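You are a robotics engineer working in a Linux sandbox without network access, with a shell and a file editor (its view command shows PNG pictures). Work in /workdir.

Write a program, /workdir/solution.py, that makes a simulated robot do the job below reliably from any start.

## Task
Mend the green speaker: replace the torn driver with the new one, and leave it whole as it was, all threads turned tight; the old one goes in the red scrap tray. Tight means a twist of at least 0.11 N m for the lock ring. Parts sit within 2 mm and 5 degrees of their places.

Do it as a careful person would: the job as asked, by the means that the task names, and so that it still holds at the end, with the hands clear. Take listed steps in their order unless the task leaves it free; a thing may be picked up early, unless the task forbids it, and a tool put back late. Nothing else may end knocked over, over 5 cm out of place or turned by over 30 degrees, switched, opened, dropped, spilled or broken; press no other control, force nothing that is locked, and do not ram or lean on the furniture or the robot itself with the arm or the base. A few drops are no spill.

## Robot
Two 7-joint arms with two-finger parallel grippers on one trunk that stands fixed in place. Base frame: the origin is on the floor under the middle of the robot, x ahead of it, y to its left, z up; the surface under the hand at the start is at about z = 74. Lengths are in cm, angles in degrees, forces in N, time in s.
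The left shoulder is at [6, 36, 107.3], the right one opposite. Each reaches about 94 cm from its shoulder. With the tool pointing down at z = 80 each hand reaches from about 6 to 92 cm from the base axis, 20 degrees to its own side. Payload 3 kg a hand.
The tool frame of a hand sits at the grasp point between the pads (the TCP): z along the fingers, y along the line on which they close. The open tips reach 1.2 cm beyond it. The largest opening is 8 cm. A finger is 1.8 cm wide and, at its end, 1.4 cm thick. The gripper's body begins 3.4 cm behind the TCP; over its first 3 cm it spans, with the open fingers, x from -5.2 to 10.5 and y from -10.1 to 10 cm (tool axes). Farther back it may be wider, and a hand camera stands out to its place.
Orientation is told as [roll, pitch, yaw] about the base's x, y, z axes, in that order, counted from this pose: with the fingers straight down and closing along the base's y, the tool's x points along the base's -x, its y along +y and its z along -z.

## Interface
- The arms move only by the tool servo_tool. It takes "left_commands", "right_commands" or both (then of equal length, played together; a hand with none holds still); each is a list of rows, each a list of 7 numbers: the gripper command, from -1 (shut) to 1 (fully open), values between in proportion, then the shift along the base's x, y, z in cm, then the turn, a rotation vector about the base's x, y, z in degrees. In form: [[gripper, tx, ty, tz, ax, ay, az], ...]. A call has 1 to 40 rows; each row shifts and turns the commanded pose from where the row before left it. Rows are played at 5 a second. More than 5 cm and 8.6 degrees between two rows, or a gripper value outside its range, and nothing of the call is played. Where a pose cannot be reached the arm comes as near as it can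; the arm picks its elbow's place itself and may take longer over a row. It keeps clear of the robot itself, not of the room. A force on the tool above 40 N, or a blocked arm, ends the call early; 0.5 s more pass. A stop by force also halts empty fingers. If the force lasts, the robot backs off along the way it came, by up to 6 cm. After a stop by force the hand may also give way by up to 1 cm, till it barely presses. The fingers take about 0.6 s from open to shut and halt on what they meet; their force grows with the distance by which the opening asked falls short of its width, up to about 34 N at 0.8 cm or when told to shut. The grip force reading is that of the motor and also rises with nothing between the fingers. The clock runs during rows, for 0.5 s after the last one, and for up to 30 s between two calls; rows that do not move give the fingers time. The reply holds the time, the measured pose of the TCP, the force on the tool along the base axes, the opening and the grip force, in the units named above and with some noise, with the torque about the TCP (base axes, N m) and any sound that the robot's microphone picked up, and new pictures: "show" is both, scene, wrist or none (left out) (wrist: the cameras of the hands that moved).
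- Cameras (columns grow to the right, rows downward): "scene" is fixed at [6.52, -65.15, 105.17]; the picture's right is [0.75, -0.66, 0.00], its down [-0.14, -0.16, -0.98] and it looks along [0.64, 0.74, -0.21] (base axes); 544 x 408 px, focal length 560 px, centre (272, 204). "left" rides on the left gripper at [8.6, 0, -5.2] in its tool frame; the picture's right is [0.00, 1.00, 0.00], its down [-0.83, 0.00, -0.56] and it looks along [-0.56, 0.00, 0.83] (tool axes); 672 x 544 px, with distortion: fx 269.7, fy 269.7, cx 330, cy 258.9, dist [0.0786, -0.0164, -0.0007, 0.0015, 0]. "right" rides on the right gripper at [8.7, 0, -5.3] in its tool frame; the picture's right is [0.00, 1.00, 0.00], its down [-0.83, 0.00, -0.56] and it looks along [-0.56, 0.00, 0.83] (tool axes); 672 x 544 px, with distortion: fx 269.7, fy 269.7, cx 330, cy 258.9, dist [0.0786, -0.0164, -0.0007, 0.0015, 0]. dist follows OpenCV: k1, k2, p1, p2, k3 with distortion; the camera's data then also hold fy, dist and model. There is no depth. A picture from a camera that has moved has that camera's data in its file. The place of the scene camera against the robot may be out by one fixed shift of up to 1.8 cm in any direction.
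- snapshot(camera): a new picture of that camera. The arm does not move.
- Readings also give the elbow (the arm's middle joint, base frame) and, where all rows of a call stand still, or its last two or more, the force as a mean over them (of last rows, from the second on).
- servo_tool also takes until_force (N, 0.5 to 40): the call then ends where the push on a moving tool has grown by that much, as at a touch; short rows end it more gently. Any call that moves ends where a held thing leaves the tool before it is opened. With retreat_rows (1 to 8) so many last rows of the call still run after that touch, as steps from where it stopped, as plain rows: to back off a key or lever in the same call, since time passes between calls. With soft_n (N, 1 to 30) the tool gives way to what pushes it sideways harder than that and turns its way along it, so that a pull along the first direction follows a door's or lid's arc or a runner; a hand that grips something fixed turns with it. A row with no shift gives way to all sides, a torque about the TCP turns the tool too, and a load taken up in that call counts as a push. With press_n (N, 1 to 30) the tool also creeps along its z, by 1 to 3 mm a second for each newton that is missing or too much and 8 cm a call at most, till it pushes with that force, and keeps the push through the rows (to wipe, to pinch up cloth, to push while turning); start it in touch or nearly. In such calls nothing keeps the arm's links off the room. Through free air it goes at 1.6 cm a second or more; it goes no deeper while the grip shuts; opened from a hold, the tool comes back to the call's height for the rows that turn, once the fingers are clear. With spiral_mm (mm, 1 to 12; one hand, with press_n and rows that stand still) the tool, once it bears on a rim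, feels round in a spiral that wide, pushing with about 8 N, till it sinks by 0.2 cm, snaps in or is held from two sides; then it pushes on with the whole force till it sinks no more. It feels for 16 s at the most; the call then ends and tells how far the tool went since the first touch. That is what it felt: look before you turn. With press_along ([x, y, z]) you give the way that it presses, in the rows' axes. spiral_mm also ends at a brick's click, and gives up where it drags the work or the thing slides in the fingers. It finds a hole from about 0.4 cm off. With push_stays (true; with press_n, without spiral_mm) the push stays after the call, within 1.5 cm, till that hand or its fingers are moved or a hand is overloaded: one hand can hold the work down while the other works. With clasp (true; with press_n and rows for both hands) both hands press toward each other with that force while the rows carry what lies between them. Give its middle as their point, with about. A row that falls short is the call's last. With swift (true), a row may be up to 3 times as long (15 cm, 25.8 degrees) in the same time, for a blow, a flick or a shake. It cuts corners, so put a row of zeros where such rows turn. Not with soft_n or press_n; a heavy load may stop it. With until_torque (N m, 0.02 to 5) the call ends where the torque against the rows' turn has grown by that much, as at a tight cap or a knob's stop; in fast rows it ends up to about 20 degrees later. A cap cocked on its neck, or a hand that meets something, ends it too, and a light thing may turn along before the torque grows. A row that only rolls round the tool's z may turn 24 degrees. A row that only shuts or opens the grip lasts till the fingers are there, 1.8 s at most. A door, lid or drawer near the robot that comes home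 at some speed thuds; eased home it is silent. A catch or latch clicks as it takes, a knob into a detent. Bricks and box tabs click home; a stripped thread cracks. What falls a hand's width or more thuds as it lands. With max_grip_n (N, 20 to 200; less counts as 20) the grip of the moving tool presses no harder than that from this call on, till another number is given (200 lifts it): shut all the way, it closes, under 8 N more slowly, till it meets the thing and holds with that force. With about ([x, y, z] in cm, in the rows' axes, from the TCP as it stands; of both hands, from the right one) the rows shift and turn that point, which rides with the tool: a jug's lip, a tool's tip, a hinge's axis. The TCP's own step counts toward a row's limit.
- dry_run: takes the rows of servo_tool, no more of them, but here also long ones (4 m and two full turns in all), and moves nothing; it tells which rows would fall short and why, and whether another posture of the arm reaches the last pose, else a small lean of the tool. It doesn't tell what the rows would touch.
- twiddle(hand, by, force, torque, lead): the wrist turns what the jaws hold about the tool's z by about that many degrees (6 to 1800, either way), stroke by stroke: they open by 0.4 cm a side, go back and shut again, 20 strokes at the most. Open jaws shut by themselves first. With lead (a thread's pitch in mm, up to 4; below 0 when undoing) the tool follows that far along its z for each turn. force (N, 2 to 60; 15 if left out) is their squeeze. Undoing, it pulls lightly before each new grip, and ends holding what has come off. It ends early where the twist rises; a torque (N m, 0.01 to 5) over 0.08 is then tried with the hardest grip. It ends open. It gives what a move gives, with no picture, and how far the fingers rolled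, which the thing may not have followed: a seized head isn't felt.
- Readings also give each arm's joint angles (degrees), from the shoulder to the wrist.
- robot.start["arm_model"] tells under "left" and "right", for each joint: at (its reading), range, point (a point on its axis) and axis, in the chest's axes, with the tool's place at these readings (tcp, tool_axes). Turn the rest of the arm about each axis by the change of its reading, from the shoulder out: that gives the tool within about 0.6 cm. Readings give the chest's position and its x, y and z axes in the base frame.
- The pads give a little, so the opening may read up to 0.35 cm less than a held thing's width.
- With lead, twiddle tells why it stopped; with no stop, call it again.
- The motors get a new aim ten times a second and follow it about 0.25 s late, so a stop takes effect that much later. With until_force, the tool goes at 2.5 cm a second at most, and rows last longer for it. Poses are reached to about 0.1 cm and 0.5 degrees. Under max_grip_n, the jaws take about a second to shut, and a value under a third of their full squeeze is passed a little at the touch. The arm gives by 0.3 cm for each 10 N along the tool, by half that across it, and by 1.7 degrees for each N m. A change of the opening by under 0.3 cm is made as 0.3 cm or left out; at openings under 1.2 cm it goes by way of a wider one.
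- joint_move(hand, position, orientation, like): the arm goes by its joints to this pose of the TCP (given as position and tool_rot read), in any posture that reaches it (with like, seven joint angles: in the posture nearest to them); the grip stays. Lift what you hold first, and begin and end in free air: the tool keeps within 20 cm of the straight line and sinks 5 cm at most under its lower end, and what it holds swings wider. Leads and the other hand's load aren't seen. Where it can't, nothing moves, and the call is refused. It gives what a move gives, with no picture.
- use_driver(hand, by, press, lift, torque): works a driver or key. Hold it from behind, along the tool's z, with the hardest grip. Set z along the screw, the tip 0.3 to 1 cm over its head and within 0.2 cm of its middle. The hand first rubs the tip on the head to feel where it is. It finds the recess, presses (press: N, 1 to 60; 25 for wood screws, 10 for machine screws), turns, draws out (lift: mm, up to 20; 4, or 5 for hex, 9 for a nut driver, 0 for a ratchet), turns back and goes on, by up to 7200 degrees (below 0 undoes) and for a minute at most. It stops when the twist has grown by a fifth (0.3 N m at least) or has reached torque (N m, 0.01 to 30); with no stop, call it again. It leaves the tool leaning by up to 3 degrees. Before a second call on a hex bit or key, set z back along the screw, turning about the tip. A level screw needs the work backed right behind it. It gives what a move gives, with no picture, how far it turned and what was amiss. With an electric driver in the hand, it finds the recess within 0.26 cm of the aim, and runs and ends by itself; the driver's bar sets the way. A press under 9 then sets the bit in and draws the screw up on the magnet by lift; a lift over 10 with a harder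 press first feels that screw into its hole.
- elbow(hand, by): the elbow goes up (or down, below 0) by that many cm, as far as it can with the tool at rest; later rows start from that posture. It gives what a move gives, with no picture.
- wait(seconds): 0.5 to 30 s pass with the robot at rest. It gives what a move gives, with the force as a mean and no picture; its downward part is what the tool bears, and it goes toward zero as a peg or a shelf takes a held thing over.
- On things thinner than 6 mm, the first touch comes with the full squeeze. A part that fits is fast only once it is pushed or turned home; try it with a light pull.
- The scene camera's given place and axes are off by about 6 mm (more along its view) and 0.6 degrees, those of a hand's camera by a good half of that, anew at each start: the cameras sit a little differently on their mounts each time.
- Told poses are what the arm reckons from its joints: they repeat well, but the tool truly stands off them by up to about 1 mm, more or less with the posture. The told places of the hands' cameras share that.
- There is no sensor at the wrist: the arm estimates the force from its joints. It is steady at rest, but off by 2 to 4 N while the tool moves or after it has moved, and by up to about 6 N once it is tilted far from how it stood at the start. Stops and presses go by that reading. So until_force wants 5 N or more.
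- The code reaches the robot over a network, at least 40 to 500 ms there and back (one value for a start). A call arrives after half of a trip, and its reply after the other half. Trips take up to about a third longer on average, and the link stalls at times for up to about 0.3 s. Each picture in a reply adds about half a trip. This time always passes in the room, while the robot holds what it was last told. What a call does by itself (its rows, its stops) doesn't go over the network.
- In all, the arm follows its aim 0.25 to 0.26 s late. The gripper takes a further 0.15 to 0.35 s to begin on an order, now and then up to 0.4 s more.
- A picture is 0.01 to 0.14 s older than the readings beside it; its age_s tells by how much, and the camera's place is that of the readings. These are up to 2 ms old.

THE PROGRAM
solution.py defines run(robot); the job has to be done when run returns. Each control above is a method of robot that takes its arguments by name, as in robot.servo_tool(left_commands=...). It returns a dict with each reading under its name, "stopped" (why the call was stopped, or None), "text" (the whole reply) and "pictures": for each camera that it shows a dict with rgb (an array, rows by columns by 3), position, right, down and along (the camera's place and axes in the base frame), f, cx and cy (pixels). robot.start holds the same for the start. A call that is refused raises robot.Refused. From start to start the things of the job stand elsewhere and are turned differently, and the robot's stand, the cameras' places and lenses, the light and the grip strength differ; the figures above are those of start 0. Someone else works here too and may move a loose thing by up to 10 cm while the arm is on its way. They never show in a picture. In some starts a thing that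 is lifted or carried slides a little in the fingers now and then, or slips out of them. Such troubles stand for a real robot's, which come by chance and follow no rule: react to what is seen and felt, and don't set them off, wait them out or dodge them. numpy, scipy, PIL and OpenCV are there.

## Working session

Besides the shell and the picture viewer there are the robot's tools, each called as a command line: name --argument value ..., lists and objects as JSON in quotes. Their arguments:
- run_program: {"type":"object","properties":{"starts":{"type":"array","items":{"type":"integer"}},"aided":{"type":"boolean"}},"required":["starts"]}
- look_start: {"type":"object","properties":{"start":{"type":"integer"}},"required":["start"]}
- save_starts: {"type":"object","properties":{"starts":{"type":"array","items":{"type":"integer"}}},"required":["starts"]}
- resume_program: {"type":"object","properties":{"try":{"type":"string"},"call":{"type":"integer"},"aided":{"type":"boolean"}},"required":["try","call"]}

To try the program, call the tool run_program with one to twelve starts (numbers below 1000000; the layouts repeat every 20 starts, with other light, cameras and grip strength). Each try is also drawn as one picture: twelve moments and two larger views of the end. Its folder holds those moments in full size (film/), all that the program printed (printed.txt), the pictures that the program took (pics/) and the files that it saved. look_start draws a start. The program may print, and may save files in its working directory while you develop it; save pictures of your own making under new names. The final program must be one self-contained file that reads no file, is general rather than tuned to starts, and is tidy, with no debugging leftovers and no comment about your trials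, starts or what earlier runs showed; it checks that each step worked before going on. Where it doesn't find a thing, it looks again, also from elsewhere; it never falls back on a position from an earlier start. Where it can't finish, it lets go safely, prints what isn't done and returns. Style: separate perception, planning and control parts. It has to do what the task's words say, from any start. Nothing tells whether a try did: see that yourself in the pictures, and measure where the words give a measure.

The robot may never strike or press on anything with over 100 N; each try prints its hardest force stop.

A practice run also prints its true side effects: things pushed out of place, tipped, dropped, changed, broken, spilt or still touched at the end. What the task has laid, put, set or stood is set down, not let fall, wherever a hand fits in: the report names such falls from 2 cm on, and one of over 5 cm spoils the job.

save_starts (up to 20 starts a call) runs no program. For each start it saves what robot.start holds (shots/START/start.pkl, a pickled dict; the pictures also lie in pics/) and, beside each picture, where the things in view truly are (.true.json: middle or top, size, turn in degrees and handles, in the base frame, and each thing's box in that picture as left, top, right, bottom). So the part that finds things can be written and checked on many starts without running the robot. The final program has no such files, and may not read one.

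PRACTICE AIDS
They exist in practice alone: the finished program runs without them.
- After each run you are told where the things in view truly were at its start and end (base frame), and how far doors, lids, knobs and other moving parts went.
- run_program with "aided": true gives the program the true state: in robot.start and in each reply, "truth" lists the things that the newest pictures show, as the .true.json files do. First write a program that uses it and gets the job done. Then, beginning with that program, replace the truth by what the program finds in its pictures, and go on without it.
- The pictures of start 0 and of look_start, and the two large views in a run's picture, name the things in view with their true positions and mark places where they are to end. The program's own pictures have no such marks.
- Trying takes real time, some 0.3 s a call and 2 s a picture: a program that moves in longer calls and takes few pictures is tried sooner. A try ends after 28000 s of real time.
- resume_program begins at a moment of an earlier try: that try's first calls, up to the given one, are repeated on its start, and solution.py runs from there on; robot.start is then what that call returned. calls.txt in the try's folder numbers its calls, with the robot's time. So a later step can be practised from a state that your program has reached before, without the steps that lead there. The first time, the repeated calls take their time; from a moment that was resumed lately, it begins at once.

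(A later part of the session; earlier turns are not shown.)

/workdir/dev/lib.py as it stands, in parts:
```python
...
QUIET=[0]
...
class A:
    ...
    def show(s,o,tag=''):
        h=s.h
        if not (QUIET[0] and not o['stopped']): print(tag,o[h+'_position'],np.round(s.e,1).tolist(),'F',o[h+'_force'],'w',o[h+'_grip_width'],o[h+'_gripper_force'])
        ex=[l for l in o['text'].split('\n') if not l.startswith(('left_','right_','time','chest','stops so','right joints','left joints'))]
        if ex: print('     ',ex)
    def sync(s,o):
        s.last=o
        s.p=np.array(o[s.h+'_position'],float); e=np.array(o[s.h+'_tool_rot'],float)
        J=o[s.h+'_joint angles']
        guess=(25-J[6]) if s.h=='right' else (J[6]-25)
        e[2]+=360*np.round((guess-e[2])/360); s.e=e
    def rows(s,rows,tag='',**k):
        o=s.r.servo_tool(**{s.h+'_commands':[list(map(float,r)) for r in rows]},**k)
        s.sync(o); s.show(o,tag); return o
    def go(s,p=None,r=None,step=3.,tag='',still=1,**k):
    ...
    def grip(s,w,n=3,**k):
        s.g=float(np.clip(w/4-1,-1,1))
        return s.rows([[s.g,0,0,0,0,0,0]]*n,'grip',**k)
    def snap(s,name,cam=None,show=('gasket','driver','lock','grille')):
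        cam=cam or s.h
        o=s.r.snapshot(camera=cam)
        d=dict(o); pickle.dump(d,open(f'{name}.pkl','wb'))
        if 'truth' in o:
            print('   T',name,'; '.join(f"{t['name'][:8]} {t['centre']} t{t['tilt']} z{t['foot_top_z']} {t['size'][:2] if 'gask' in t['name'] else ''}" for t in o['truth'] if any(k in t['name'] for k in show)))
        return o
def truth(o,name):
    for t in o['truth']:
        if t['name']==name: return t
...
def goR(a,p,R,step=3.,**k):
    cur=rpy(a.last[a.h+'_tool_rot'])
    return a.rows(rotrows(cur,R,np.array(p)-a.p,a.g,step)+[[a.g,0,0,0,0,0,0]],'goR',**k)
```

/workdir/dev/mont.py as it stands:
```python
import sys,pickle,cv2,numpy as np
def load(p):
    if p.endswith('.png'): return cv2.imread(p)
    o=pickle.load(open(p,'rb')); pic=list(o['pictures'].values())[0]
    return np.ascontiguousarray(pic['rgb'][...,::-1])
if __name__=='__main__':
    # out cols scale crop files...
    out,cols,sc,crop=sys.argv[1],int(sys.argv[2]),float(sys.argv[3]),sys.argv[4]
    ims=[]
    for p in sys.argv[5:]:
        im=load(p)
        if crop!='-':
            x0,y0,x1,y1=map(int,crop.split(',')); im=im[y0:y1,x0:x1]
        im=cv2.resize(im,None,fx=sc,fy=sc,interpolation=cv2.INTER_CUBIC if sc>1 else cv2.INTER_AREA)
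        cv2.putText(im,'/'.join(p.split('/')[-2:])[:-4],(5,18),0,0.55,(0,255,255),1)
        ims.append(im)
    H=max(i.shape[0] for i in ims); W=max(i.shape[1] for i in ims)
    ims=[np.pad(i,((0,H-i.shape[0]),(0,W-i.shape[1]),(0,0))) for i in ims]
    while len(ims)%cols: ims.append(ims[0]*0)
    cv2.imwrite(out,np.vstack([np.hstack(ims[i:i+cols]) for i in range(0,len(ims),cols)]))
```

```bash
cd /workdir; cat > dev/e9.py <<'E'
def trial(a,g,pre=0,ang=12,rate=3,piv=0.0,lift=0.0,press=0,grip=200,dy=0,dx=0):
    h=a.h
    a.go([g[0]+dx,g[1]+1.7+dy,81.2],[pre,0,0]); 
    if abs(a.last[h+'_grip_width']-1.6)>0.2: a.grip(1.6)
    a.rows([[a.g,0,0,-0.1,0,0,0]]*14,until_force=5)
    z0=a.p[2]
    if press: a.rows([[a.g,0,0,-press,0,0,0]])
    a.grip(0,max_grip_n=grip); w0=a.last[h+'_grip_width']; z1=a.p[2]
    P=np.array([a.p[0],a.p[1]-1.7+piv,z0-1.2])
    n=int(np.ceil((ang-pre)/rate))
    o=a.rows([[a.g,0,0,lift/n,(ang-pre)/n,0,0]]*n+[[a.g,0,0,0.3,0,0,0]]*4,about=list(map(float,P-a.p)))
    w1=o[h+'_grip_width']
    o=a.r.snapshot(camera=h)
    G=truth(o,'orange gasket'); D=truth(o,'torn driver')
    res='OK' if G['centre'][2]>80 and D['centre'][2]<78.05 else 'BOTH' if G['centre'][2]>80 else 'LOST'
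    print(res,dict(pre=pre,ang=ang,rate=rate,piv=piv,lift=lift,press=press,grip=grip,dy=dy,dx=dx),z0,z1,w0,w1,G['centre'],G['tilt'],D['centre'],D['tilt'])
    if res!='LOST':
        a.go([g[0]+dx,g[1]+1.7+dy,81.8],[0,0,0]); a.go([g[0]+dx,g[1]+1.7+dy,80.55],step=0.3); a.grip(1.6); a.go(a.p+[0,0,1.0])
    if res!='LOST' or G['tilt']>0:
        a.grip(2.4)
        a.go([g[0],g[1],81.0],[0,0,0]); a.rows([[a.g,0,0,-0.1,0,0,0]]*10,until_force=10); z=a.p[2]; a.go(a.p+[0,0,1])
        if z>80.7: print('not reset',z); return False
    return True
def run(robot):
    a=A(robot,'right'); a.g=5.5/4-1
    g=np.array([64.5,-8,79])
    QUIET[0]=2
    a.go(a.p+[0,0,1.5])
    for kw in [{}]*3+[dict(ang=9)]*3+[dict(ang=9,piv=0.5)]*3+[dict(ang=12,grip=20)]*3+[dict(ang=12,press=0.15)]*3+[dict(ang=9,pre=-8)]*3:
        if not trial(a,g,**kw): break
E
sed -i "s/if not (QUIET\[0\] and not o\['stopped'\]): print/if QUIET[0]==2: return\n        if not (QUIET[0] and not o['stopped']): print/" dev/lib.py
cat dev/lib.py dev/e9.py > solution.py
```

```text
(no output)
```

resume_program --try "005_start0" --call 71 --aided true

```text
start 0: the program ran to its end; ended at 536 s after 232 calls; force stops 0; side effects: none; picture: runs/019_start0/film.png
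truly, at the start (base frame, cm): new driver middle [56.7, -23.8, 75.3], turned 48.0 degrees; green grille middle [64.5, -8.0, 79.0], turned -90.0 degrees; scrap top [72.5, 9.0, 74.4], turned -90.0 degrees; red plug middle [63.0, 15.6, 74.5], turned -180.0 degrees; red scrap tray middle [72.5, 9.0, 75.5], turned -90.0 degrees; red plug middle [59.0, 16.0, 74.5], turned -180.0 degrees; red plug middle [55.0, 15.2, 74.5], turned -180.0 degrees; red audio lead middle [63.0, 31.0, 74.2]; red audio lead middle [59.0, 31.4, 74.2]; red audio lead middle [55.0, 30.6, 74.2]; leaflet middle [96.9, 3.0, 87.3], turned -100.0 degrees; red plug middle [63.0, 46.4, 74.5], turned 0.0 degrees; red plug middle [59.0, 46.8, 74.5], turned 0.0 degrees; red plug middle [55.0, 46.0, 74.5], turned 0.0 degrees
truly, at the end (base frame, cm): new driver middle [56.7, -23.8, 75.3], turned 48.0 degrees; orange gasket middle [64.5, -7.9, 79.2], turned -96.0 degrees; lock ring middle [68.6, -24.0, 74.8], turned 89.0 degrees; green grille middle [51.6, -8.0, 75.1], turned -90.0 degrees; torn driver middle [64.5, -7.9, 77.9], turned -96.0 degrees; scrap top [72.5, 9.0, 74.4], turned -90.0 degrees; red scrap tray middle [72.5, 9.0, 75.5], turned -90.0 degrees; red plug middle [63.0, 15.6, 74.5], turned -180.0 degrees; red plug middle [59.0, 16.0, 74.5], turned -180.0 degrees; red plug middle [55.0, 15.2, 74.5], turned -180.0 degrees; red audio lead middle [63.0, 31.0, 74.2]; red audio lead middle [59.0, 31.4, 74.2]; red audio lead middle [55.0, 30.6, 74.2]; leaflet middle [96.9, 3.0, 87.3], turned -100.0 degrees; red plug middle [63.0, 46.4, 74.5], turned 0.0 degrees; red plug middle [59.0, 46.8, 74.5], turned 0.0 degrees
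ate': 3, 'piv': 0.0, 'lift': 0.0, 'press': 0, 'grip': 200, 'dy': 0, 'dx': 0} 80.46 80.46 0.46 0.46 [64.5, -7.9, 80.5] 6 [64.5, -7.9, 79.1] 3
OK {'pre': 0, 'ang': 9, 'rate': 3, 'piv': 0.0, 'lift': 0.0, 'press': 0, 'grip': 200, 'dy': 0, 'dx': 0} 80.41 80.43 0.46 0.46 [64.5, -7.9, 80.5] 5 [64.5, -7.9, 77.9] 0
OK {'pre': 0, 'ang': 9, 'rate': 3, 'piv': 0.0, 'lift': 0.0, 'press': 0, 'grip': 200, 'dy': 0, 'dx': 0} 80.43 80.44 0.46 0.46 [64.5, -7.8, 80.5] 4 [64.5, -7.9, 77.9] 0
OK {'pre': 0, 'ang': 9, 'rate': 3, 'piv': 0.5, 'lift': 0.0, 'press': 0, 'grip': 200, 'dy': 0, 'dx': 0} 80.41 80.43 0.46 0.46 [64.5, -7.9, 80.5] 4 [64.5, -7.9, 77.9] 0
OK {'pre': 0, 'ang': 9, 'rate': 3, 'piv': 0.5, 'lift': 0.0, 'press': 0, 'grip': 200, 'dy': 0, 'dx': 0} 80.43 80.44 0.46 0.46 [64.5, -7.8, 80.4] 4 [64.5, -7.9, 77.9] 0
OK {'pre': 0, 'ang': 9, 'rate': 3, 'piv': 0.5, 'lift': 0.0, 'press': 0, 'grip': 200, 'dy': 0, 'dx': 0} 80.44 80.45 0.46 0.46 [64.6, -7.9, 80.4] 4 [64.5, -7.9, 77.9] 0
LOST {'pre': 0, 'ang': 12, 'rate': 3, 'piv': 0.0, 'lift': 0.0, 'press': 0, 'grip': 20, 'dy': 0, 'dx': 0} 80.44 80.45 0.49 0.0 [64.5, -7.9, 79.2] 0 [64.5, -7.9, 77.9] 0
LOST {'pre': 0, 'ang': 12, 'rate': 3, 'piv': 0.0, 'lift': 0.0, 'press': 0, 'grip': 20, 'dy': 0, 'dx': 0} 80.42 80.43 0.46 0.0 [64.5, -7.9, 79.2] 0 [64.5, -7.9, 77.9] 0
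OK {'pre': 0, 'ang': 12, 'rate': 3, 'piv': 0.0, 'lift': 0.0, 'press': 0, 'grip': 20, 'dy': 0, 'dx': 0} 80.44 80.46 0.46 0.46 [64.5, -7.9, 80.5] 8 [64.5, -7.9, 77.9] 0
OK {'pre': 0, 'ang': 12, 'rate': 3, 'piv': 0.0, 'lift': 0.0, 'press': 0.15, 'grip': 200, 'dy': 0, 'dx': 0} 80.46 80.45 0.42 0.46 [64.5, -7.9, 80.4] 8 [64.5, -7.9, 77.9] 0
LOST {'pre': 0, 'ang': 12, 'rate': 3, 'piv': 0.0, 'lift': 0.0, 'press': 0.15, 'grip': 200, 'dy': 0, 'dx': 0} 80.7 80.6 0.0 0.0 [64.5, -7.9, 79.2] 0 [64.5, -7.9, 77.9] 0
OK {'pre': 0, 'ang': 12, 'rate': 3, 'piv': 0.0, 'lift': 0.0, 'press': 0.15, 'grip': 200, 'dy': 0, 'dx': 0} 80.43 80.42 0.42 0.42 [64.5, -7.9, 80.3] 10 [64.5, -7.9, 77.9] 0
BOTH {'pre': -8, 'ang': 9, 'rate': 3, 'piv': 0.0, 'lift': 0.0, 'press': 0, 'grip': 200, 'dy': 0, 'dx': 0} 80.29 80.38 0.42 0.42 [64.5, -8.1, 80.6] 9 [64.5, -7.9, 79.2] 7
BOTH {'pre': -8, 'ang': 9, 'rate': 3, 'piv': 0.0, 'lift': 0.0, 'press': 0, 'grip': 200, 'dy': 0, 'dx': 0} 80.31 80.39 0.46 0.42 [64.5, -8.1, 80.5] 9 [64.5, -7.9, 79.2] 7
BOTH {'pre': -8, 'ang': 9, 'rate': 3, 'piv': 0.0, 'lift': 0.0, 'press': 0, 'grip': 200, 'dy': 0, 'dx': 0} 80.28 80.4 0.46 0.46 [64.5, -8.2, 80.5] 8 [64.5, -7.9, 79.2] 6
```

```bash
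cd /workdir; head -4 runs/019_start0/printed.txt | cut -c1-200; python3 - <<'E'
s=open('dev/e9.py').read()
s=s.replace("print(res,dict(pre=pre,ang=ang,rate=rate,piv=piv,lift=lift,press=press,grip=grip,dy=dy,dx=dx),","print(res,(pre,ang,rate,piv,lift,press,grip,dy,dx),")
i=s.index("    for kw in")
s=s[:i]+"""    for kw in [dict(ang=9,piv=0.9)]*3+[dict(ang=7,piv=0.9)]*2+[dict(ang=9,piv=0.5,dy=0.15)]*2+[dict(ang=9,piv=0.5,dy=-0.15)]*2+[dict(ang=9,piv=0.5,dx=0.2)]*2+[dict(pre=3,ang=11,piv=0.5)]*2+[dict(ang=9,piv=0.5,press=0.2)]*2+[dict(ang=12,piv=0.9,rate=6)]*2:
        if not trial(a,g,**kw): break
"""
open('dev/e9.py','w').write(s)
E
cat dev/lib.py dev/e9.py > solution.py
```

```text
OK {'pre': 0, 'ang': 12, 'rate': 3, 'piv': 0.0, 'lift': 0.0, 'press': 0, 'grip': 200, 'dy': 0, 'dx': 0} 80.44 80.45 0.46 0.42 [64.6, -7.9, 80.5] 10 [64.5, -7.9, 77.9] 0
OK {'pre': 0, 'ang': 12, 'rate': 3, 'piv': 0.0, 'lift': 0.0, 'press': 0, 'grip': 200, 'dy': 0, 'dx': 0} 80.43 80.44 0.46 0.46 [64.5, -7.9, 80.5] 6 [64.5, -7.9, 77.9] 0
OK {'pre': 0, 'ang': 12, 'rate': 3, 'piv': 0.0, 'lift': 0.0, 'press': 0, 'grip': 200, 'dy': 0, 'dx': 0} 80.43 80.44 0.46 0.42 [64.4, -7.9, 80.4] 10 [64.5, -7.9, 77.9] 0
BOTH {'pre': 0, 'ang': 9, 'rate': 3, 'piv': 0.0, 'lift': 0.0, 'press': 0, 'grip': 200, 'dy': 0, 'dx': 0} 80.46 80.46 0.46 0.46 [64.5, -7.9, 80.5] 6 [64.5, -7.9, 79.1] 3
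```

resume_program --try "005_start0" --call 71 --aided true

```text
start 0: the program ran to its end; ended at 295 s after 85 calls; force stops 0; side effects: none; picture: runs/020_start0/film.png
truly, at the start (base frame, cm): new driver middle [56.7, -23.8, 75.3], turned 48.0 degrees; green grille middle [64.5, -8.0, 79.0], turned -90.0 degrees; scrap top [72.5, 9.0, 74.4], turned -90.0 degrees; red plug middle [63.0, 15.6, 74.5], turned -180.0 degrees; red scrap tray middle [72.5, 9.0, 75.5], turned -90.0 degrees; red plug middle [59.0, 16.0, 74.5], turned -180.0 degrees; red plug middle [55.0, 15.2, 74.5], turned -180.0 degrees; red audio lead middle [63.0, 31.0, 74.2]; red audio lead middle [59.0, 31.4, 74.2]; red audio lead middle [55.0, 30.6, 74.2]; leaflet middle [96.9, 3.0, 87.3], turned -100.0 degrees; red plug middle [63.0, 46.4, 74.5], turned 0.0 degrees; red plug middle [59.0, 46.8, 74.5], turned 0.0 degrees; red plug middle [55.0, 46.0, 74.5], turned 0.0 degrees
truly, at the end (base frame, cm): new driver middle [56.7, -23.8, 75.3], turned 48.0 degrees; orange gasket middle [64.6, -7.7, 79.4], turned -86.0 degrees; lock ring middle [68.6, -24.0, 74.8], turned 89.0 degrees; green grille middle [51.6, -8.0, 75.1], turned -90.0 degrees; torn driver middle [64.6, -8.0, 77.9], turned -90.0 degrees; scrap top [72.5, 9.0, 74.4], turned -90.0 degrees; red scrap tray middle [72.5, 9.0, 75.5], turned -90.0 degrees; red plug middle [63.0, 15.6, 74.5], turned -180.0 degrees; red plug middle [59.0, 16.0, 74.5], turned -180.0 degrees; red plug middle [55.0, 15.2, 74.5], turned -180.0 degrees; red audio lead middle [63.0, 31.0, 74.2]; red audio lead middle [59.0, 31.4, 74.2]; red audio lead middle [55.0, 30.6, 74.2]; leaflet middle [96.9, 3.0, 87.3],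 turned -100.0 degrees; red plug middle [63.0, 46.4, 74.5], turned 0.0 degrees; red plug middle [59.0, 46.8, 74.5], turned 0.0 degrees
BOTH (0, 9, 3, 0.9, 0.0, 0, 200, 0, 0) 80.44 80.45 0.46 0.42 [64.6, -7.9, 80.3] 8 [64.5, -7.8, 78.9] 4
OK (0, 9, 3, 0.9, 0.0, 0, 200, 0, 0) 80.44 80.45 0.42 0.42 [64.6, -7.9, 80.3] 6 [64.5, -7.9, 77.9] 0
OK (0, 9, 3, 0.9, 0.0, 0, 200, 0, 0) 80.43 80.43 0.46 0.46 [64.6, -7.9, 80.4] 4 [64.5, -7.9, 77.9] 0
BOTH (0, 7, 3, 0.9, 0.0, 0, 200, 0, 0) 80.42 80.44 0.46 0.46 [64.6, -7.9, 80.4] 3 [64.5, -7.9, 79.0] 1
BOTH (0, 7, 3, 0.9, 0.0, 0, 200, 0, 0) 80.44 80.44 0.46 0.46 [64.5, -7.9, 80.4] 3 [64.5, -7.9, 79.0] 1
OK (0, 9, 3, 0.5, 0.0, 0, 200, 0.15, 0) 80.44 80.45 0.46 0.42 [64.6, -7.7, 80.4] 6 [64.5, -8.0, 77.9] 0
not reset 80.82
```

```bash
cd /workdir; python3 - <<'E'
import pickle,numpy as np
o=pickle.load(open('shots/0/start.pkl','rb'))
print(o.keys())
m=o['arm_model']
for h in ('right',):
    for k,v in m[h].items():
        if isinstance(v,list) and isinstance(v[0],dict):
            for j in v: print(j)
        else: print(k,v)
print([j['range'] for j in m['left']['joints']])
for s in range(20):
    o=pickle.load(open(f'shots/{s}/start.pkl','rb'))
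    print(s,o['right_joint angles'],o['left_joint angles'])
E
```

```text
dict_keys(['stopped', 'text', 'time', 'left_position', 'left_tool_rot', 'left_force', 'left_moment', 'left_grip_width', 'left_gripper_force', 'left_joint angles', 'left_elbow', 'right_position', 'right_tool_rot', 'right_force', 'right_moment', 'right_grip_width', 'right_gripper_force', 'right_joint angles', 'right_elbow', 'chest position', 'chest axes', 'pictures', 'arm_model'])
at [7.05, -23.32, 5.44, 150.37, 2.7, 52.97, 10.39]
range [[-164.0, 164.0], [-99.0, 99.0], [-164.0, 164.0], [6.0, 174.0], [-164.0, 164.0], [-33.0, 179.0], [-209.0, 119.0]]
point [[6.0, -36.0, 0.0], [6.0, -36.0, 0.0], [-6.41, -37.53, 29.02], [0.98, -35.83, 32.27], [35.91, -29.02, 15.67], [35.91, -29.02, 15.67], [44.55, -27.43, 4.96]]
axis [[0.0, 0.0, 1.0], [-0.1227, 0.9924, 0.0], [-0.3928, -0.0486, 0.9183], [-0.2085, 0.9773, -0.0375], [0.7843, 0.1442, -0.6034], [-0.1808, 0.9835, 0.0001], [-0.0015, -0.0002, -1.0]]
slides [False, False, False, False, False, False, False]
tcp [44.54, -27.43, -5.04]
tool_axes [[-1.0, -0.0004, 0.0015], [-0.0004, 1.0, -0.0002], [-0.0015, -0.0002, -1.0]]Traceback (most recent call last):
  File "<stdin>", line 10, in <module>
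KeyError: 'joints'
```

```bash
cd /workdir; cat > dev/e10.py <<'E'
def run(robot):
    a=A(robot,'right'); a.g=5.5/4-1
    g=np.array([64.5,-8,79]); S=('lock',)
    QUIET[0]=2
    a.go(a.p+[0,0,3]); a.grip(6); a.go([68.6,-24,83],[0,0,0]); a.go([68.6,-24,75.6]); 
    QUIET[0]=0
    a.grip(0); a.go(a.p+[0,0,7]); a.go([g[0],g[1],82.5]); a.snap('r0',show=S)
    a.rows([[a.g,0,0,-0.15,0,0,0]]*20,until_force=6); a.snap('r1',show=S)
    for k in range(4):
        o=robot.twiddle(hand='right',by=360,force=20,lead=2,torque=0.15); a.sync(o); a.show(o,'tw'); print(o['right_moment']); a.snap(f't{k}',show=S)
        if 'twist' in o['text'] or 'tight' in o['text']: break
    print(o['text'])
E
cat dev/lib.py dev/e10.py > solution.py
```

```text
(no output)
```

resume_program --try "005_start0" --call 71 --aided true

```text
start 0: the program ran to its end; ended at 301 s after 18 calls; force stops 0; side effects: none; picture: runs/021_start0/film.png
truly, at the start (base frame, cm): new driver middle [56.7, -23.8, 75.3], turned 48.0 degrees; green grille middle [64.5, -8.0, 79.0], turned -90.0 degrees; scrap top [72.5, 9.0, 74.4], turned -90.0 degrees; red plug middle [63.0, 15.6, 74.5], turned -180.0 degrees; red scrap tray middle [72.5, 9.0, 75.5], turned -90.0 degrees; red plug middle [59.0, 16.0, 74.5], turned -180.0 degrees; red plug middle [55.0, 15.2, 74.5], turned -180.0 degrees; red audio lead middle [63.0, 31.0, 74.2]; red audio lead middle [59.0, 31.4, 74.2]; red audio lead middle [55.0, 30.6, 74.2]; leaflet middle [96.9, 3.0, 87.3], turned -100.0 degrees; red plug middle [63.0, 46.4, 74.5], turned 0.0 degrees; red plug middle [59.0, 46.8, 74.5], turned 0.0 degrees; red plug middle [55.0, 46.0, 74.5], turned 0.0 degrees
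truly, at the end (base frame, cm): new driver middle [56.7, -23.8, 75.3], turned 48.0 degrees; orange gasket middle [64.6, -8.0, 79.2], turned -156.0 degrees; lock ring middle [64.9, -8.0, 79.4], turned 102.0 degrees; green grille middle [51.6, -8.0, 75.1], turned -90.0 degrees; torn driver middle [64.6, -8.0, 77.9], turned -146.0 degrees; scrap top [72.5, 9.0, 74.4], turned -90.0 degrees; red scrap tray middle [72.5, 9.0, 75.5], turned -90.0 degrees; red plug middle [63.0, 15.6, 74.5], turned -180.0 degrees; red plug middle [59.0, 16.0, 74.5], turned -180.0 degrees; red plug middle [55.0, 15.2, 74.5], turned -180.0 degrees; red audio lead middle [63.0, 31.0, 74.2]; red audio lead middle [59.0, 31.4, 74.2]; red audio lead middle [55.0, 30.6, 74.2]; leaflet middle [96.9, 3.0, 87.3], turned -100.0 degrees; red plug middle [63.0, 46.4, 74.5], turned 0.0 degrees; red plug middle [59.0, 46.8, 74.5], turned 0.0 degrees
grip [68.76, -24.01, 75.65] [0.5, -0.1, 0.1] F [0.1, -0.9, -1.0] w 4.52 34.1
go [68.66, -24.04, 82.62] [0.5, -0.1, 0.1] F [0.2, 1.1, -0.8] w 4.52 33.7
go [64.52, -7.97, 82.58] [0.5, -0.1, 0.1] F [-0.9, -0.8, -0.7] w 4.52 34.1
   T r0 lock rin [64.3, -8.0, 81.7] t0 z[80.9, 82.5] 
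 [64.53, -8.04, 80.59] [0.4, -0.1, 0.1] F [1.4, 2.4, -1.1] w 4.52 34.5
      ["stopped in row 14 (right hand): the force on the tool changed by as much as was asked; the commanded pose now lies on the row's line, as far along as the tool got"]
   T r1 lock rin [64.4, -8.0, 79.7] t2 z[78.9, 80.6] 
tw [64.43, -8.04, 80.35] [0.5, -0.1, 0.0] F [-1.9, -1.0, -0.7] w 6.92 0.0
      ['fingers rolled: 360.0', 'strokes: 4']
[0.21, 0.01, -0.03]
   T t0 lock rin [64.9, -8.0, 79.4] t22 z[77.6, 81.3] 
tw [64.46, -8.03, 80.36] [0.4, 0.1, -0.5] F [-1.7, -1.1, -0.6] w 6.73 0.0
      ['fingers rolled: 360.0', 'strokes: 4']
[0.25, 0.02, -0.18]
   T t1 lock rin [64.9, -8.0, 79.5] t22 z[77.6, 81.4] 
tw [64.44, -8.02, 80.29] [0.6, 0.1, -0.9] F [0.1, -0.5, -1.7] w 6.73 0.0
      ['fingers rolled: 360.0', 'strokes: 4']
[0.11, 0.13, -0.17]
   T t2 lock rin [64.9, -8.0, 79.4] t21 z[77.6, 81.3] 
tw [64.51, -8.03, 80.3] [0.5, 0.4, -1.4] F [-0.7, -0.5, -0.3] w 6.73 0.0
      ['fingers rolled: 360.0', 'strokes: 4']
[-0.03, -0.07, 0.14]
   T t3 lock rin [64.9, -8.0, 79.4] t22 z[77.6, 81.3] 
time: 300.5
left_position: [67.7, 17.01, 101.83]
left_tool_rot: [-0.8, 0.6, 4.1]
left_force: [0.3, -0.2, -0.2]
left_mean force: [0.29, -0.1, -0.1]
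left_moment: [0.06, 0.05, 0.01]
left_grip_width: 8.02
left_gripper_force: 0.1
left_joint angles: [12.0, 19.7, 5.5, 99.9, -1.0, 60.8, 21.8]
left_elbow: [23.8, 31.39, 134.29]
right_position: [64.51, -8.03, 80.3]
right_tool_rot: [0.5, 0.4, -1.4]
right_force: [-0.7, -0.5, -0.3]
right_mean force: [-0.81, -0.56, -0.11]
right_moment: [-0.03, -0.07, 0.14]
right_grip_width: 6.73
right_gripper_force: 0.0
right_joint angles: [22.7, 39.1, 2.9, 103.8, -2.0, 37.2, 28.0]
right_elbow: [30.1, -25.47, 126.61]
chest position: [0.0, 0.01, 107.3]
chest axes: [[1.0, 0.0, 0.0], [0.0, 1.0, 0.0], [0.0, 0.0, 1.0]]
stops so far: 1, the hardest at 58 N
fingers rolled: 360.0
strokes: 4
```

```bash
cd /workdir; python3 dev/mont.py view/m1.png 3 2 220,220,440,440 runs/021_start0/r0.pkl runs/021_start0/r1.pkl runs/021_start0/t0.pkl; ls runs/003_start0/*.pkl; grep -n "lock" runs/003_start0/printed.txt | cut -c1-260 | head -20
```

```text
runs/003_start0/r79.pkl
runs/003_start0/sc.pkl
runs/003_start0/tw0.pkl
runs/003_start0/tw1.pkl
runs/003_start0/tw2.pkl
7:   T {'name': 'lock ring', 'centre': [64.5, -8.0, 78.9], 'size': [4.6, 4.6, 1.6], 'yaw': -90.0, 'tilt': 0, 'foot_top_z': [78.1, 79.7]}
19:   T {'name': 'lock ring', 'centre': [64.5, -8.0, 79.0], 'size': [4.6, 4.6, 1.6], 'yaw': -1.0, 'tilt': 0, 'foot_top_z': [78.2, 79.8]}
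29:   T {'name': 'lock ring', 'centre': [64.5, -8.0, 79.2], 'size': [4.6, 4.6, 1.6], 'yaw': -1.0, 'tilt': 0, 'foot_top_z': [78.4, 80.0]}
39:   T {'name': 'lock ring', 'centre': [64.5, -8.0, 79.9], 'size': [4.6, 4.6, 1.6], 'yaw': -21.0, 'tilt': 1, 'foot_top_z': [79.0, 80.7]}
47:   T {'name': 'lock ring', 'centre': [64.5, -8.0, 79.9], 'size': [4.6, 4.6, 1.6], 'yaw': -21.0, 'tilt': 1, 'foot_top_z': [79.0, 80.7]}
```

View /workdir/view/m1.png

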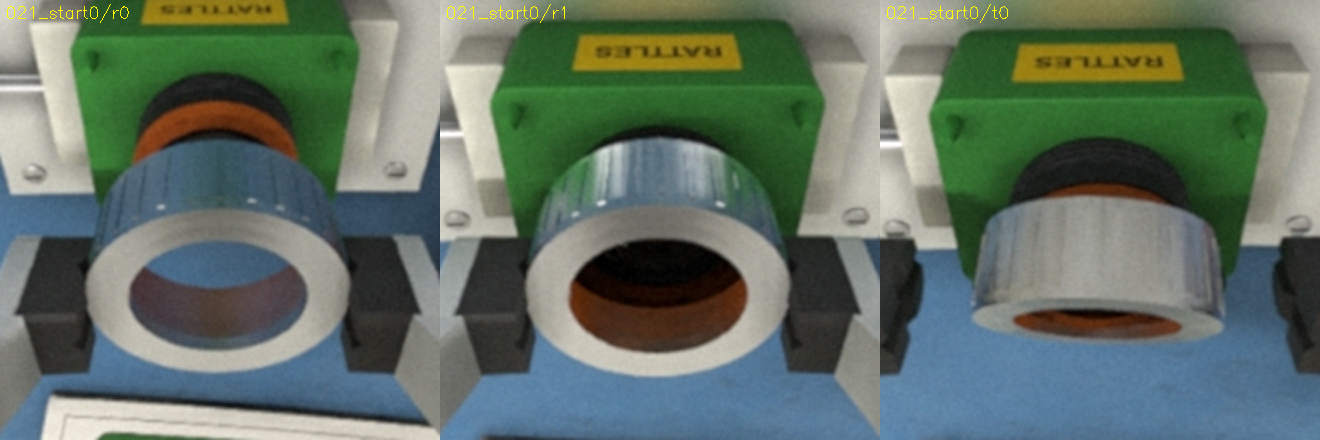

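```bash
cd /workdir; cat > dev/e11.py <<'E'
def run(robot):
    rng=np.random.default_rng(0)
    o=robot.start; h='right'
    cmd=np.array(o[h+'_position']); yaw=0
    def mv(d,dy=0,still=2,step=3):
        n=int(max(1,np.ceil(np.linalg.norm(d)/step),np.ceil(abs(dy)/8)))
        return robot.servo_tool(right_commands=[[1,*map(float,np.array(d)/n),0,0,dy/n]]*n+[[1,0,0,0,0,0,0]]*still)
    f=lambda v:np.round(v,2).tolist()
    robot.servo_tool(left_commands=[[1,-1.5,2.5,0.5,0,0,0]]*12)
    for k in range(10):
        tgt=np.array([60,-12,88])+rng.uniform(-6,6,3)*[1,1,0.3]; ty=rng.choice([0,90,45])
        o=mv(tgt-cmd,ty-yaw); cmd=tgt.copy(); yaw=ty
        s=f'{k} e0 {f(o[h+"_position"]-cmd)} r{o[h+"_tool_rot"][:2]}'
        o=mv([0,0,0],still=5); s+=f' wait {f(o[h+"_position"]-cmd)}'
        o=mv([0,0,-2],step=0.5); cmd=cmd+[0,0,-2]; tgt=cmd.copy(); s+=f' down {f(o[h+"_position"]-cmd)}'
        for i in range(3):
            d=tgt-o[h+'_position']; o=mv(d); cmd=cmd+d; s+=f' c {f(o[h+"_position"]-tgt)}'
        print(s,f(cmd-tgt))
E
cat dev/lib.py dev/e11.py > solution.py
```

```text
(no output)
```

run_program --starts '[0]' --aided true

```text
start 0: the program ran to its end; ended at 107 s after 61 calls; force stops 0; side effects: none; picture: runs/022_start0/film.png
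truly, at the start (base frame, cm): new driver middle [56.7, -23.8, 75.3], turned 48.0 degrees; green grille middle [64.5, -8.0, 79.0], turned -90.0 degrees; scrap top [72.5, 9.0, 74.4], turned -90.0 degrees; red plug middle [63.0, 15.6, 74.5], turned -180.0 degrees; red scrap tray middle [72.5, 9.0, 75.5], turned -90.0 degrees; red plug middle [59.0, 16.0, 74.5], turned -180.0 degrees; red plug middle [55.0, 15.2, 74.5], turned -180.0 degrees; red audio lead middle [63.0, 31.0, 74.2]; red audio lead middle [59.0, 31.4, 74.2]; red audio lead middle [55.0, 30.6, 74.2]; leaflet middle [96.9, 3.0, 87.3], turned -100.0 degrees; red plug middle [63.0, 46.4, 74.5], turned 0.0 degrees; red plug middle [59.0, 46.8, 74.5], turned 0.0 degrees; red plug middle [55.0, 46.0, 74.5], turned 0.0 degrees
truly, at the end (base frame, cm): new driver middle [56.7, -23.8, 75.3], turned 48.0 degrees; green grille middle [64.5, -8.0, 79.0], turned -90.0 degrees; scrap top [72.5, 9.0, 74.4], turned -90.0 degrees; red plug middle [55.0, 15.2, 74.5], turned -180.0 degrees; red scrap tray middle [72.5, 9.0, 75.5], turned -90.0 degrees; red plug middle [59.0, 16.0, 74.5], turned -180.0 degrees; red plug middle [63.0, 15.6, 74.5], turned -180.0 degrees; red plug middle [55.0, 46.0, 74.5], turned 0.0 degrees; slim white plug middle [53.0, 52.0, 74.4], turned -180.0 degrees; red plug middle [59.0, 46.8, 74.5], turned 0.0 degrees; slim white plug middle [57.0, 51.4, 74.4], turned -180.0 degrees; slim white plug middle [61.0, 51.8, 74.4], turned -180.0 degrees; red plug middle [63.0, 46.4, 74.5], turned 0.0 degrees; red audio lead middle [55.0, 30.6, 74.2]; red audio lead middle [59.0, 31.4, 74.2]; red audio lead middle [63.0, 31.0, 74.2]
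0 e0 [-0.03, -0.06, -0.01] r[0.0, 0.1] wait [-0.04, -0.08, 0.0] down [-0.02, -0.07, -0.01] c [0.05, -0.01, -0.03] c [0.05, -0.01, -0.02] c [-0.09, 0.01, 0.1] [-0.07, 0.08, 0.05]
1 e0 [-0.03, -0.1, -0.01] r[0.0, 0.1] wait [-0.03, -0.1, -0.01] down [-0.03, -0.08, 0.04] c [0.02, 0.01, -0.03] c [0.02, 0.01, -0.03] c [0.02, 0.01, -0.03] [-0.01, 0.07, 0.03]
2 e0 [-0.0, -0.08, 0.0] r[0.0, 0.1] wait [0.01, -0.08, 0.01] down [-0.04, -0.09, 0.01] c [0.04, -0.01, 0.01] c [0.04, -0.01, 0.01] c [-0.04, 0.07, -0.01] [-0.03, 0.12, -0.04]
3 e0 [-0.03, -0.05, 0.03] r[0.2, 0.3] wait [-0.02, -0.05, 0.03] down [-0.03, -0.02, 0.05] c [-0.03, -0.04, -0.05] c [0.01, -0.02, -0.0] c [0.01, -0.02, -0.0] [0.06, 0.08, 0.0]
4 e0 [-0.08, -0.08, 0.04] r[0.1, 0.0] wait [-0.08, -0.07, 0.04] down [-0.05, -0.14, 0.02] c [-0.08, 0.02, 0.04] c [0.05, 0.03, -0.07] c [0.0, -0.08, 0.04] [0.07, 0.08, 0.0]
5 e0 [-0.11, -0.16, 0.07] r[-0.1, -0.1] wait [-0.11, -0.16, 0.07] down [-0.08, -0.07, 0.06] c [-0.03, -0.03, 0.03] c [-0.03, -0.03, 0.03] c [0.03, 0.06, -0.07] [0.13, 0.14, -0.11]
6 e0 [-0.15, -0.07, 0.03] r[0.0, 0.2] wait [-0.15, -0.08, 0.04] down [-0.14, -0.09, 0.06] c [-0.0, 0.07, -0.01] c [0.03, -0.1, -0.02] c [0.01, 0.04, -0.02] [0.11, 0.11, -0.03]
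7 e0 [-0.14, -0.03, 0.06] r[0.0, 0.1] wait [-0.13, -0.04, 0.06] down [-0.12, -0.05, 0.05] c [-0.07, 0.04, -0.03] c [0.04, -0.05, 0.07] c [-0.03, 0.01, -0.03] [0.16, 0.05, -0.09]
8 e0 [-0.11, 0.0, 0.03] r[0.2, -0.1] wait [-0.11, 0.0, 0.03] down [-0.17, 0.01, 0.02] c [0.05, -0.02, 0.02] c [-0.02, 0.03, 0.03] c [0.08, -0.03, -0.06] [0.13, -0.03, -0.07]
9 e0 [-0.11, -0.02, 0.09] r[0.0, -0.2] wait [-0.11, -0.01, 0.08] down [-0.1, -0.02, 0.02] c [-0.04, 0.06, 0.05] c [0.03, 0.02, -0.02] c [0.03, 0.02, -0.02] [0.11, -0.07, -0.05]
```

```bash
cd /workdir; cat >> dev/lib.py <<'E'
def settle(a,p,tol=0.04,n=5):
    q=QUIET[0]; QUIET[0]=2
    for i in range(n):
        if np.linalg.norm((np.array(p)-a.p)[:2])<tol: break
        a.rows([[a.g,*(np.array(p)-a.p),0,0,0]]+[[a.g,0,0,0,0,0,0]])
    QUIET[0]=q
E
sed -i '/^def run(robot)/,$d' /dev/null
cat > dev/e10.py <<'E'
def run(robot):
    a=A(robot,'right'); a.g=5.5/4-1
    g=np.array([64.5,-8,79]); S=('lock',)
    QUIET[0]=2
    a.go(a.p+[0,0,3]); a.grip(6); a.go([68.6,-24,83],[0,0,90]); a.go([68.6,-24,75.6]); settle(a,[68.6,-24,75.6]); a.grip(0); a.grip(6); x=a.p[0]
    a.go(None,[0,0,0]); settle(a,[x,-24,75.6])
    QUIET[0]=0
    a.grip(0); a.go(a.p+[0,0,7]); a.go([g[0],g[1],81.6]); settle(a,[g[0],g[1],81.6]); a.snap('r0',show=S)
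    for i in range(8):
        a.rows([[a.g,0,0,-0.1,0,0,0]]*2+[[a.g,0,0,0,0,0,0]]*2); a.snap(f'r1{i}',show=S)
        if a.last['right_force'][2]>8: break
    for k in range(4):
        o=robot.twiddle(hand='right',by=360,force=20,lead=2,torque=0.15); a.sync(o); a.show(o,'tw'); print(o['right_moment']); o2=a.snap(f't{k}',show=S)
        if 'twist' in o['text'] or 'tight' in o['text'] or truth(o2,'lock ring')['tilt']>10: break
E
cat dev/lib.py dev/e10.py > solution.py
```

```text
sed: couldn't edit /dev/null: not a regular file
```

resume_program --try "005_start0" --call 71 --aided true

```text
start 0: the program ran to its end; ended at 271 s after 37 calls; force stops 0; side effects: none; picture: runs/023_start0/film.png
truly, at the start (base frame, cm): new driver middle [56.7, -23.8, 75.3], turned 48.0 degrees; green grille middle [64.5, -8.0, 79.0], turned -90.0 degrees; scrap top [72.5, 9.0, 74.4], turned -90.0 degrees; red plug middle [63.0, 15.6, 74.5], turned -180.0 degrees; red scrap tray middle [72.5, 9.0, 75.5], turned -90.0 degrees; red plug middle [59.0, 16.0, 74.5], turned -180.0 degrees; red plug middle [55.0, 15.2, 74.5], turned -180.0 degrees; red audio lead middle [63.0, 31.0, 74.2]; red audio lead middle [59.0, 31.4, 74.2]; red audio lead middle [55.0, 30.6, 74.2]; leaflet middle [96.9, 3.0, 87.3], turned -100.0 degrees; red plug middle [63.0, 46.4, 74.5], turned 0.0 degrees; red plug middle [59.0, 46.8, 74.5], turned 0.0 degrees; red plug middle [55.0, 46.0, 74.5], turned 0.0 degrees
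truly, at the end (base frame, cm): new driver middle [56.7, -23.8, 75.3], turned 48.0 degrees; orange gasket middle [64.5, -8.0, 79.2], turned -90.0 degrees; lock ring middle [64.5, -8.0, 78.9], turned 91.0 degrees; green grille middle [51.6, -8.0, 75.1], turned -90.0 degrees; torn driver middle [64.5, -8.0, 77.9], turned -90.0 degrees; scrap top [72.5, 9.0, 74.4], turned -90.0 degrees; red scrap tray middle [72.5, 9.0, 75.5], turned -90.0 degrees; red plug middle [63.0, 15.6, 74.5], turned -180.0 degrees; red plug middle [59.0, 16.0, 74.5], turned -180.0 degrees; red plug middle [55.0, 15.2, 74.5], turned -180.0 degrees; red audio lead middle [63.0, 31.0, 74.2]; red audio lead middle [59.0, 31.4, 74.2]; red audio lead middle [55.0, 30.6, 74.2]; leaflet middle [96.9, 3.0, 87.3], turned -100.0 degrees; red plug middle [63.0, 46.4, 74.5], turned 0.0 degrees; red plug middle [59.0, 46.8, 74.5], turned 0.0 degrees
grip [68.63, -24.03, 75.6] [0.2, -0.1, 0.1] F [0.9, 1.7, -1.0] w 4.52 34.1
go [68.58, -24.0, 82.58] [0.2, -0.1, 0.1] F [0.5, 0.7, -1.9] w 4.52 34.1
go [64.53, -7.93, 81.56] [0.2, -0.1, 0.1] F [-0.2, 1.6, -1.8] w 4.52 34.3
   T r0 lock rin [64.5, -8.0, 80.9] t0 z[80.1, 81.7] 
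 [64.5, -8.07, 81.4] [0.2, -0.1, 0.1] F [0.2, 1.3, -0.4] w 4.52 34.4
   T r10 lock rin [64.5, -8.0, 80.6] t0 z[79.8, 81.4] 
 [64.49, -8.04, 81.25] [0.2, -0.1, 0.1] F [-0.5, 0.9, -1.6] w 4.52 33.7
   T r11 lock rin [64.5, -8.0, 80.5] t0 z[79.7, 81.3] 
 [64.5, -8.06, 81.03] [0.2, -0.1, 0.1] F [-0.3, 0.6, -1.1] w 4.52 33.7
   T r12 lock rin [64.5, -8.0, 80.3] t0 z[79.5, 81.1] 
 [64.52, -8.03, 80.88] [0.2, -0.1, 0.1] F [-0.6, -0.1, 0.2] w 4.52 34.3
   T r13 lock rin [64.5, -8.0, 80.1] t0 z[79.3, 80.9] 
 [64.52, -8.04, 80.63] [0.2, -0.1, 0.1] F [-0.6, -0.2, 0.4] w 4.52 33.8
   T r14 lock rin [64.5, -8.0, 79.9] t0 z[79.1, 80.7] 
 [64.5, -8.03, 80.48] [0.2, -0.1, 0.1] F [0.1, -0.4, -0.5] w 4.52 33.9
   T r15 lock rin [64.5, -8.0, 79.7] t0 z[78.9, 80.5] 
 [64.51, -8.02, 80.24] [0.2, -0.1, 0.1] F [-1.1, 0.3, 1.8] w 4.52 33.7
   T r16 lock rin [64.5, -8.0, 79.5] t0 z[78.7, 80.3] 
 [64.5, -8.01, 80.09] [0.2, -0.1, 0.1] F [-1.9, 0.2, 2.8] w 4.52 33.8
   T r17 lock rin [64.5, -8.0, 79.3] t0 z[78.5, 80.1] 
tw [64.43, -8.01, 79.93] [0.1, 0.0, -0.4] F [-0.2, -0.7, 0.0] w 6.84 0.0
      ['fingers rolled: 360.0', 'strokes: 4']
[0.12, -0.01, -0.03]
   T t0 lock rin [64.5, -8.0, 79.1] t0 z[78.3, 79.9] 
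tw [64.45, -8.03, 79.77] [0.0, 0.0, 62.0] F [-0.4, 2.5, 0.6] w 6.84 0.0
      ['fingers rolled: 323.0', 'strokes: 5', 'stopped: the twist at the wrist rose to the torque asked for']
[-0.08, -0.08, -0.15]
   T t1 lock rin [64.5, -8.0, 78.9] t0 z[78.1, 79.7]
```

```bash
cd /workdir; cat > dev/e12.py <<'E'
def run(robot):
    a=A(robot,'right'); a.g=6/4-1
    QUIET[0]=2
    def rd(tag):
        o=a.last; s=robot.snapshot(camera='right'); t=truth(s,'lock ring')
        print(tag,'yaw',a.e[2].round(1),'Mz',o['right_moment'][2],'ring',t['yaw'],t['foot_top_z'],[l for l in o['text'].split('\n') if 'heard' in l or 'stopped' in l or 'mean' in l and 'right' in l and 'force' not in l])
    a.grip(6); rd('open'); a.grip(6); rd('open')
    a.grip(0); rd('shut')
    for i in range(16):
        a.rows([[a.g,0,0,0,0,0,-1.5]]+[[a.g,0,0,0,0,0,0]]*3); rd(i)
    a.grip(6); rd('open')
    print(a.last['text'])
E
cat dev/lib.py dev/e12.py > solution.py
```

```text
(no output)
```

resume_program --try "023_start0" --call 108 --aided true

```text
start 0: the program ran to its end; ended at 309 s after 40 calls; force stops 0; side effects: none; picture: runs/024_start0/film.png
truly, at the start (base frame, cm): new driver middle [56.7, -23.8, 75.3], turned 48.0 degrees; green grille middle [64.5, -8.0, 79.0], turned -90.0 degrees; scrap top [72.5, 9.0, 74.4], turned -90.0 degrees; red plug middle [63.0, 15.6, 74.5], turned -180.0 degrees; red scrap tray middle [72.5, 9.0, 75.5], turned -90.0 degrees; red plug middle [59.0, 16.0, 74.5], turned -180.0 degrees; red plug middle [55.0, 15.2, 74.5], turned -180.0 degrees; red audio lead middle [63.0, 31.0, 74.2]; red audio lead middle [59.0, 31.4, 74.2]; red audio lead middle [55.0, 30.6, 74.2]; leaflet middle [96.9, 3.0, 87.3], turned -100.0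 degrees; red plug middle [63.0, 46.4, 74.5], turned 0.0 degrees; red plug middle [59.0, 46.8, 74.5], turned 0.0 degrees; red plug middle [55.0, 46.0, 74.5], turned 0.0 degrees
truly, at the end (base frame, cm): new driver middle [56.7, -23.8, 75.3], turned 48.0 degrees; orange gasket middle [64.5, -8.0, 79.2], turned -90.0 degrees; lock ring middle [64.5, -8.0, 78.9], turned 88.0 degrees; green grille middle [51.6, -8.0, 75.1], turned -90.0 degrees; torn driver middle [64.5, -8.0, 77.9], turned -90.0 degrees; scrap top [72.5, 9.0, 74.4], turned -90.0 degrees; red scrap tray middle [72.5, 9.0, 75.5], turned -90.0 degrees; red plug middle [63.0, 15.6, 74.5], turned -180.0 degrees; red plug middle [59.0, 16.0, 74.5], turned -180.0 degrees; red plug middle [55.0, 15.2, 74.5], turned -180.0 degrees; red audio lead middle [63.0, 31.0, 74.2]; red audio lead middle [59.0, 31.4, 74.2]; red audio lead middle [55.0, 30.6, 74.2]; leaflet middle [96.9, 3.0, 87.3], turned -100.0 degrees; red plug middle [63.0, 46.4, 74.5], turned 0.0 degrees; red plug middle [59.0, 46.8, 74.5], turned 0.0 degrees
open yaw 62.0 Mz -0.14 ring 91.0 [78.1, 79.7] []
open yaw 62.0 Mz -0.14 ring 91.0 [78.1, 79.7] []
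shut yaw 62.0 Mz -0.14 ring 91.0 [78.1, 79.7] []
0 yaw 61.0 Mz 0.04 ring 90.0 [78.1, 79.7] []
1 yaw 59.4 Mz 0.11 ring 88.0 [78.1, 79.7] []
2 yaw 58.4 Mz 0.34 ring 87.0 [78.1, 79.7] []
3 yaw 56.8 Mz 0.28 ring 87.0 [78.1, 79.7] []
4 yaw 55.2 Mz 0.33 ring 87.0 [78.1, 79.7] []
5 yaw 53.9 Mz 0.26 ring 87.0 [78.1, 79.7] []
6 yaw 52.1 Mz 0.07 ring 87.0 [78.1, 79.7] []
7 yaw 50.6 Mz 0.1 ring 87.0 [78.1, 79.7] []
8 yaw 48.8 Mz 0.09 ring 87.0 [78.1, 79.7] []
9 yaw 47.4 Mz 0.04 ring 88.0 [78.1, 79.7] []
10 yaw 45.7 Mz 0.03 ring 88.0 [78.1, 79.7] []
11 yaw 44.2 Mz 0.0 ring 88.0 [78.1, 79.7] []
12 yaw 43.4 Mz 0.35 ring 87.0 [78.1, 79.7] []
13 yaw 42.2 Mz 0.66 ring 87.0 [78.1, 79.7] []
14 yaw 40.9 Mz 0.65 ring 87.0 [78.1, 79.7] []
15 yaw 39.4 Mz 0.63 ring 87.0 [78.1, 79.7] []
open yaw 38.2 Mz 0.0 ring 88.0 [78.1, 79.7] []
time: 308.4
left_position: [67.69, 17.02, 101.82]
left_tool_rot: [-0.8, 0.6, 4.1]
left_force: [-0.1, 0.2, 1.2]
left_mean force: [-0.17, 0.27, 1.14]
left_moment: [0.07, -0.02, 0.07]
left_grip_width: 8.02
left_gripper_force: 0.1
left_joint angles: [12.0, 19.7, 5.5, 99.9, -1.0, 60.8, 21.8]
left_elbow: [23.79, 31.42, 134.31]
right_position: [64.47, -8.02, 79.74]
right_tool_rot: [0.0, 0.0, 38.2]
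right_force: [0.2, 0.6, -1.7]
right_mean force: [0.41, 0.55, -1.58]
right_moment: [-0.11, 0.1, 0.0]
right_grip_width: 6.04
right_gripper_force: 0.2
right_joint angles: [15.7, 40.3, 10.4, 103.6, -11.2, 37.2, -5.5]
right_elbow: [31.2, -27.4, 126.2]
right joints allow a turn about the tool's z of: [160.0, -230.0]
chest position: [0.0, 0.01, 107.3]
chest axes: [[1.0, 0.0, 0.0], [0.0, 1.0, 0.0], [0.0, 0.0, 1.0]]
stops so far: 1, the hardest at 58 N
```

```bash
cd /workdir; df -h . | tail -1; cat > dev/e13.py <<'E'
def run(robot):
    a=A(robot,'right'); l=A(robot,'left'); QUIET[0]=2
    l.go([50,35,105]); a.sync(l.last)
    a.go([50,-12,95],[0,0,0]); l.sync(a.last)
    R=Rot.from_euler('x',-56,degrees=True)*Rot.from_euler('z',-90,degrees=True)
    l.go([50,25,100],[0,0,-90]); goR(l,[50,14,100],R); l.snap('b0',show=())
    a.sync(l.last); a.go(None,[0,0,90]); l.snap('b1',show=())
E
cat dev/lib.py dev/e13.py > solution.py
```

```text
/dev/vda        252G  1.9G   80G   3% /
```

run_program --starts '[0]' --aided true

```text
start 0: the program ran to its end; ended at 15 s after 7 calls; force stops 0; side effects: none; picture: runs/025_start0/film.png
truly, at the start (base frame, cm): new driver middle [56.7, -23.8, 75.3], turned 48.0 degrees; green grille middle [64.5, -8.0, 79.0], turned -90.0 degrees; scrap top [72.5, 9.0, 74.4], turned -90.0 degrees; red plug middle [63.0, 15.6, 74.5], turned -180.0 degrees; red scrap tray middle [72.5, 9.0, 75.5], turned -90.0 degrees; red plug middle [59.0, 16.0, 74.5], turned -180.0 degrees; red plug middle [55.0, 15.2, 74.5], turned -180.0 degrees; red audio lead middle [63.0, 31.0, 74.2]; red audio lead middle [59.0, 31.4, 74.2]; red audio lead middle [55.0, 30.6, 74.2]; leaflet middle [96.9, 3.0, 87.3], turned -100.0 degrees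; red plug middle [63.0, 46.4, 74.5], turned 0.0 degrees; red plug middle [59.0, 46.8, 74.5], turned 0.0 degrees; red plug middle [55.0, 46.0, 74.5], turned 0.0 degrees
truly, at the end (base frame, cm): new driver middle [56.7, -23.8, 75.3], turned 48.0 degrees; green grille middle [64.5, -8.0, 79.0], turned -90.0 degrees; scrap top [72.5, 9.0, 74.4], turned -90.0 degrees; red plug middle [55.0, 15.2, 74.5], turned -180.0 degrees; red plug middle [59.0, 16.0, 74.5], turned -180.0 degrees; red plug middle [63.0, 15.6, 74.5], turned -180.0 degrees; red audio lead middle [55.0, 30.6, 74.2]; red audio lead middle [59.0, 31.4, 74.2]; red audio lead middle [63.0, 31.0, 74.2]; red scrap tray middle [72.5, 9.0, 75.5], turned -90.0 degrees; red plug middle [55.0, 46.0, 74.5], turned 0.0 degrees; red plug middle [59.0, 46.8, 74.5], turned 0.0 degrees; red plug middle [63.0, 46.4, 74.5], turned 0.0 degrees
   T b0 
   T b1
```

```bash
cd /workdir; python3 dev/mont.py view/m1.png 2 1 - runs/025_start0/b0.pkl runs/025_start0/b1.pkl
```

```text
(no output)
```

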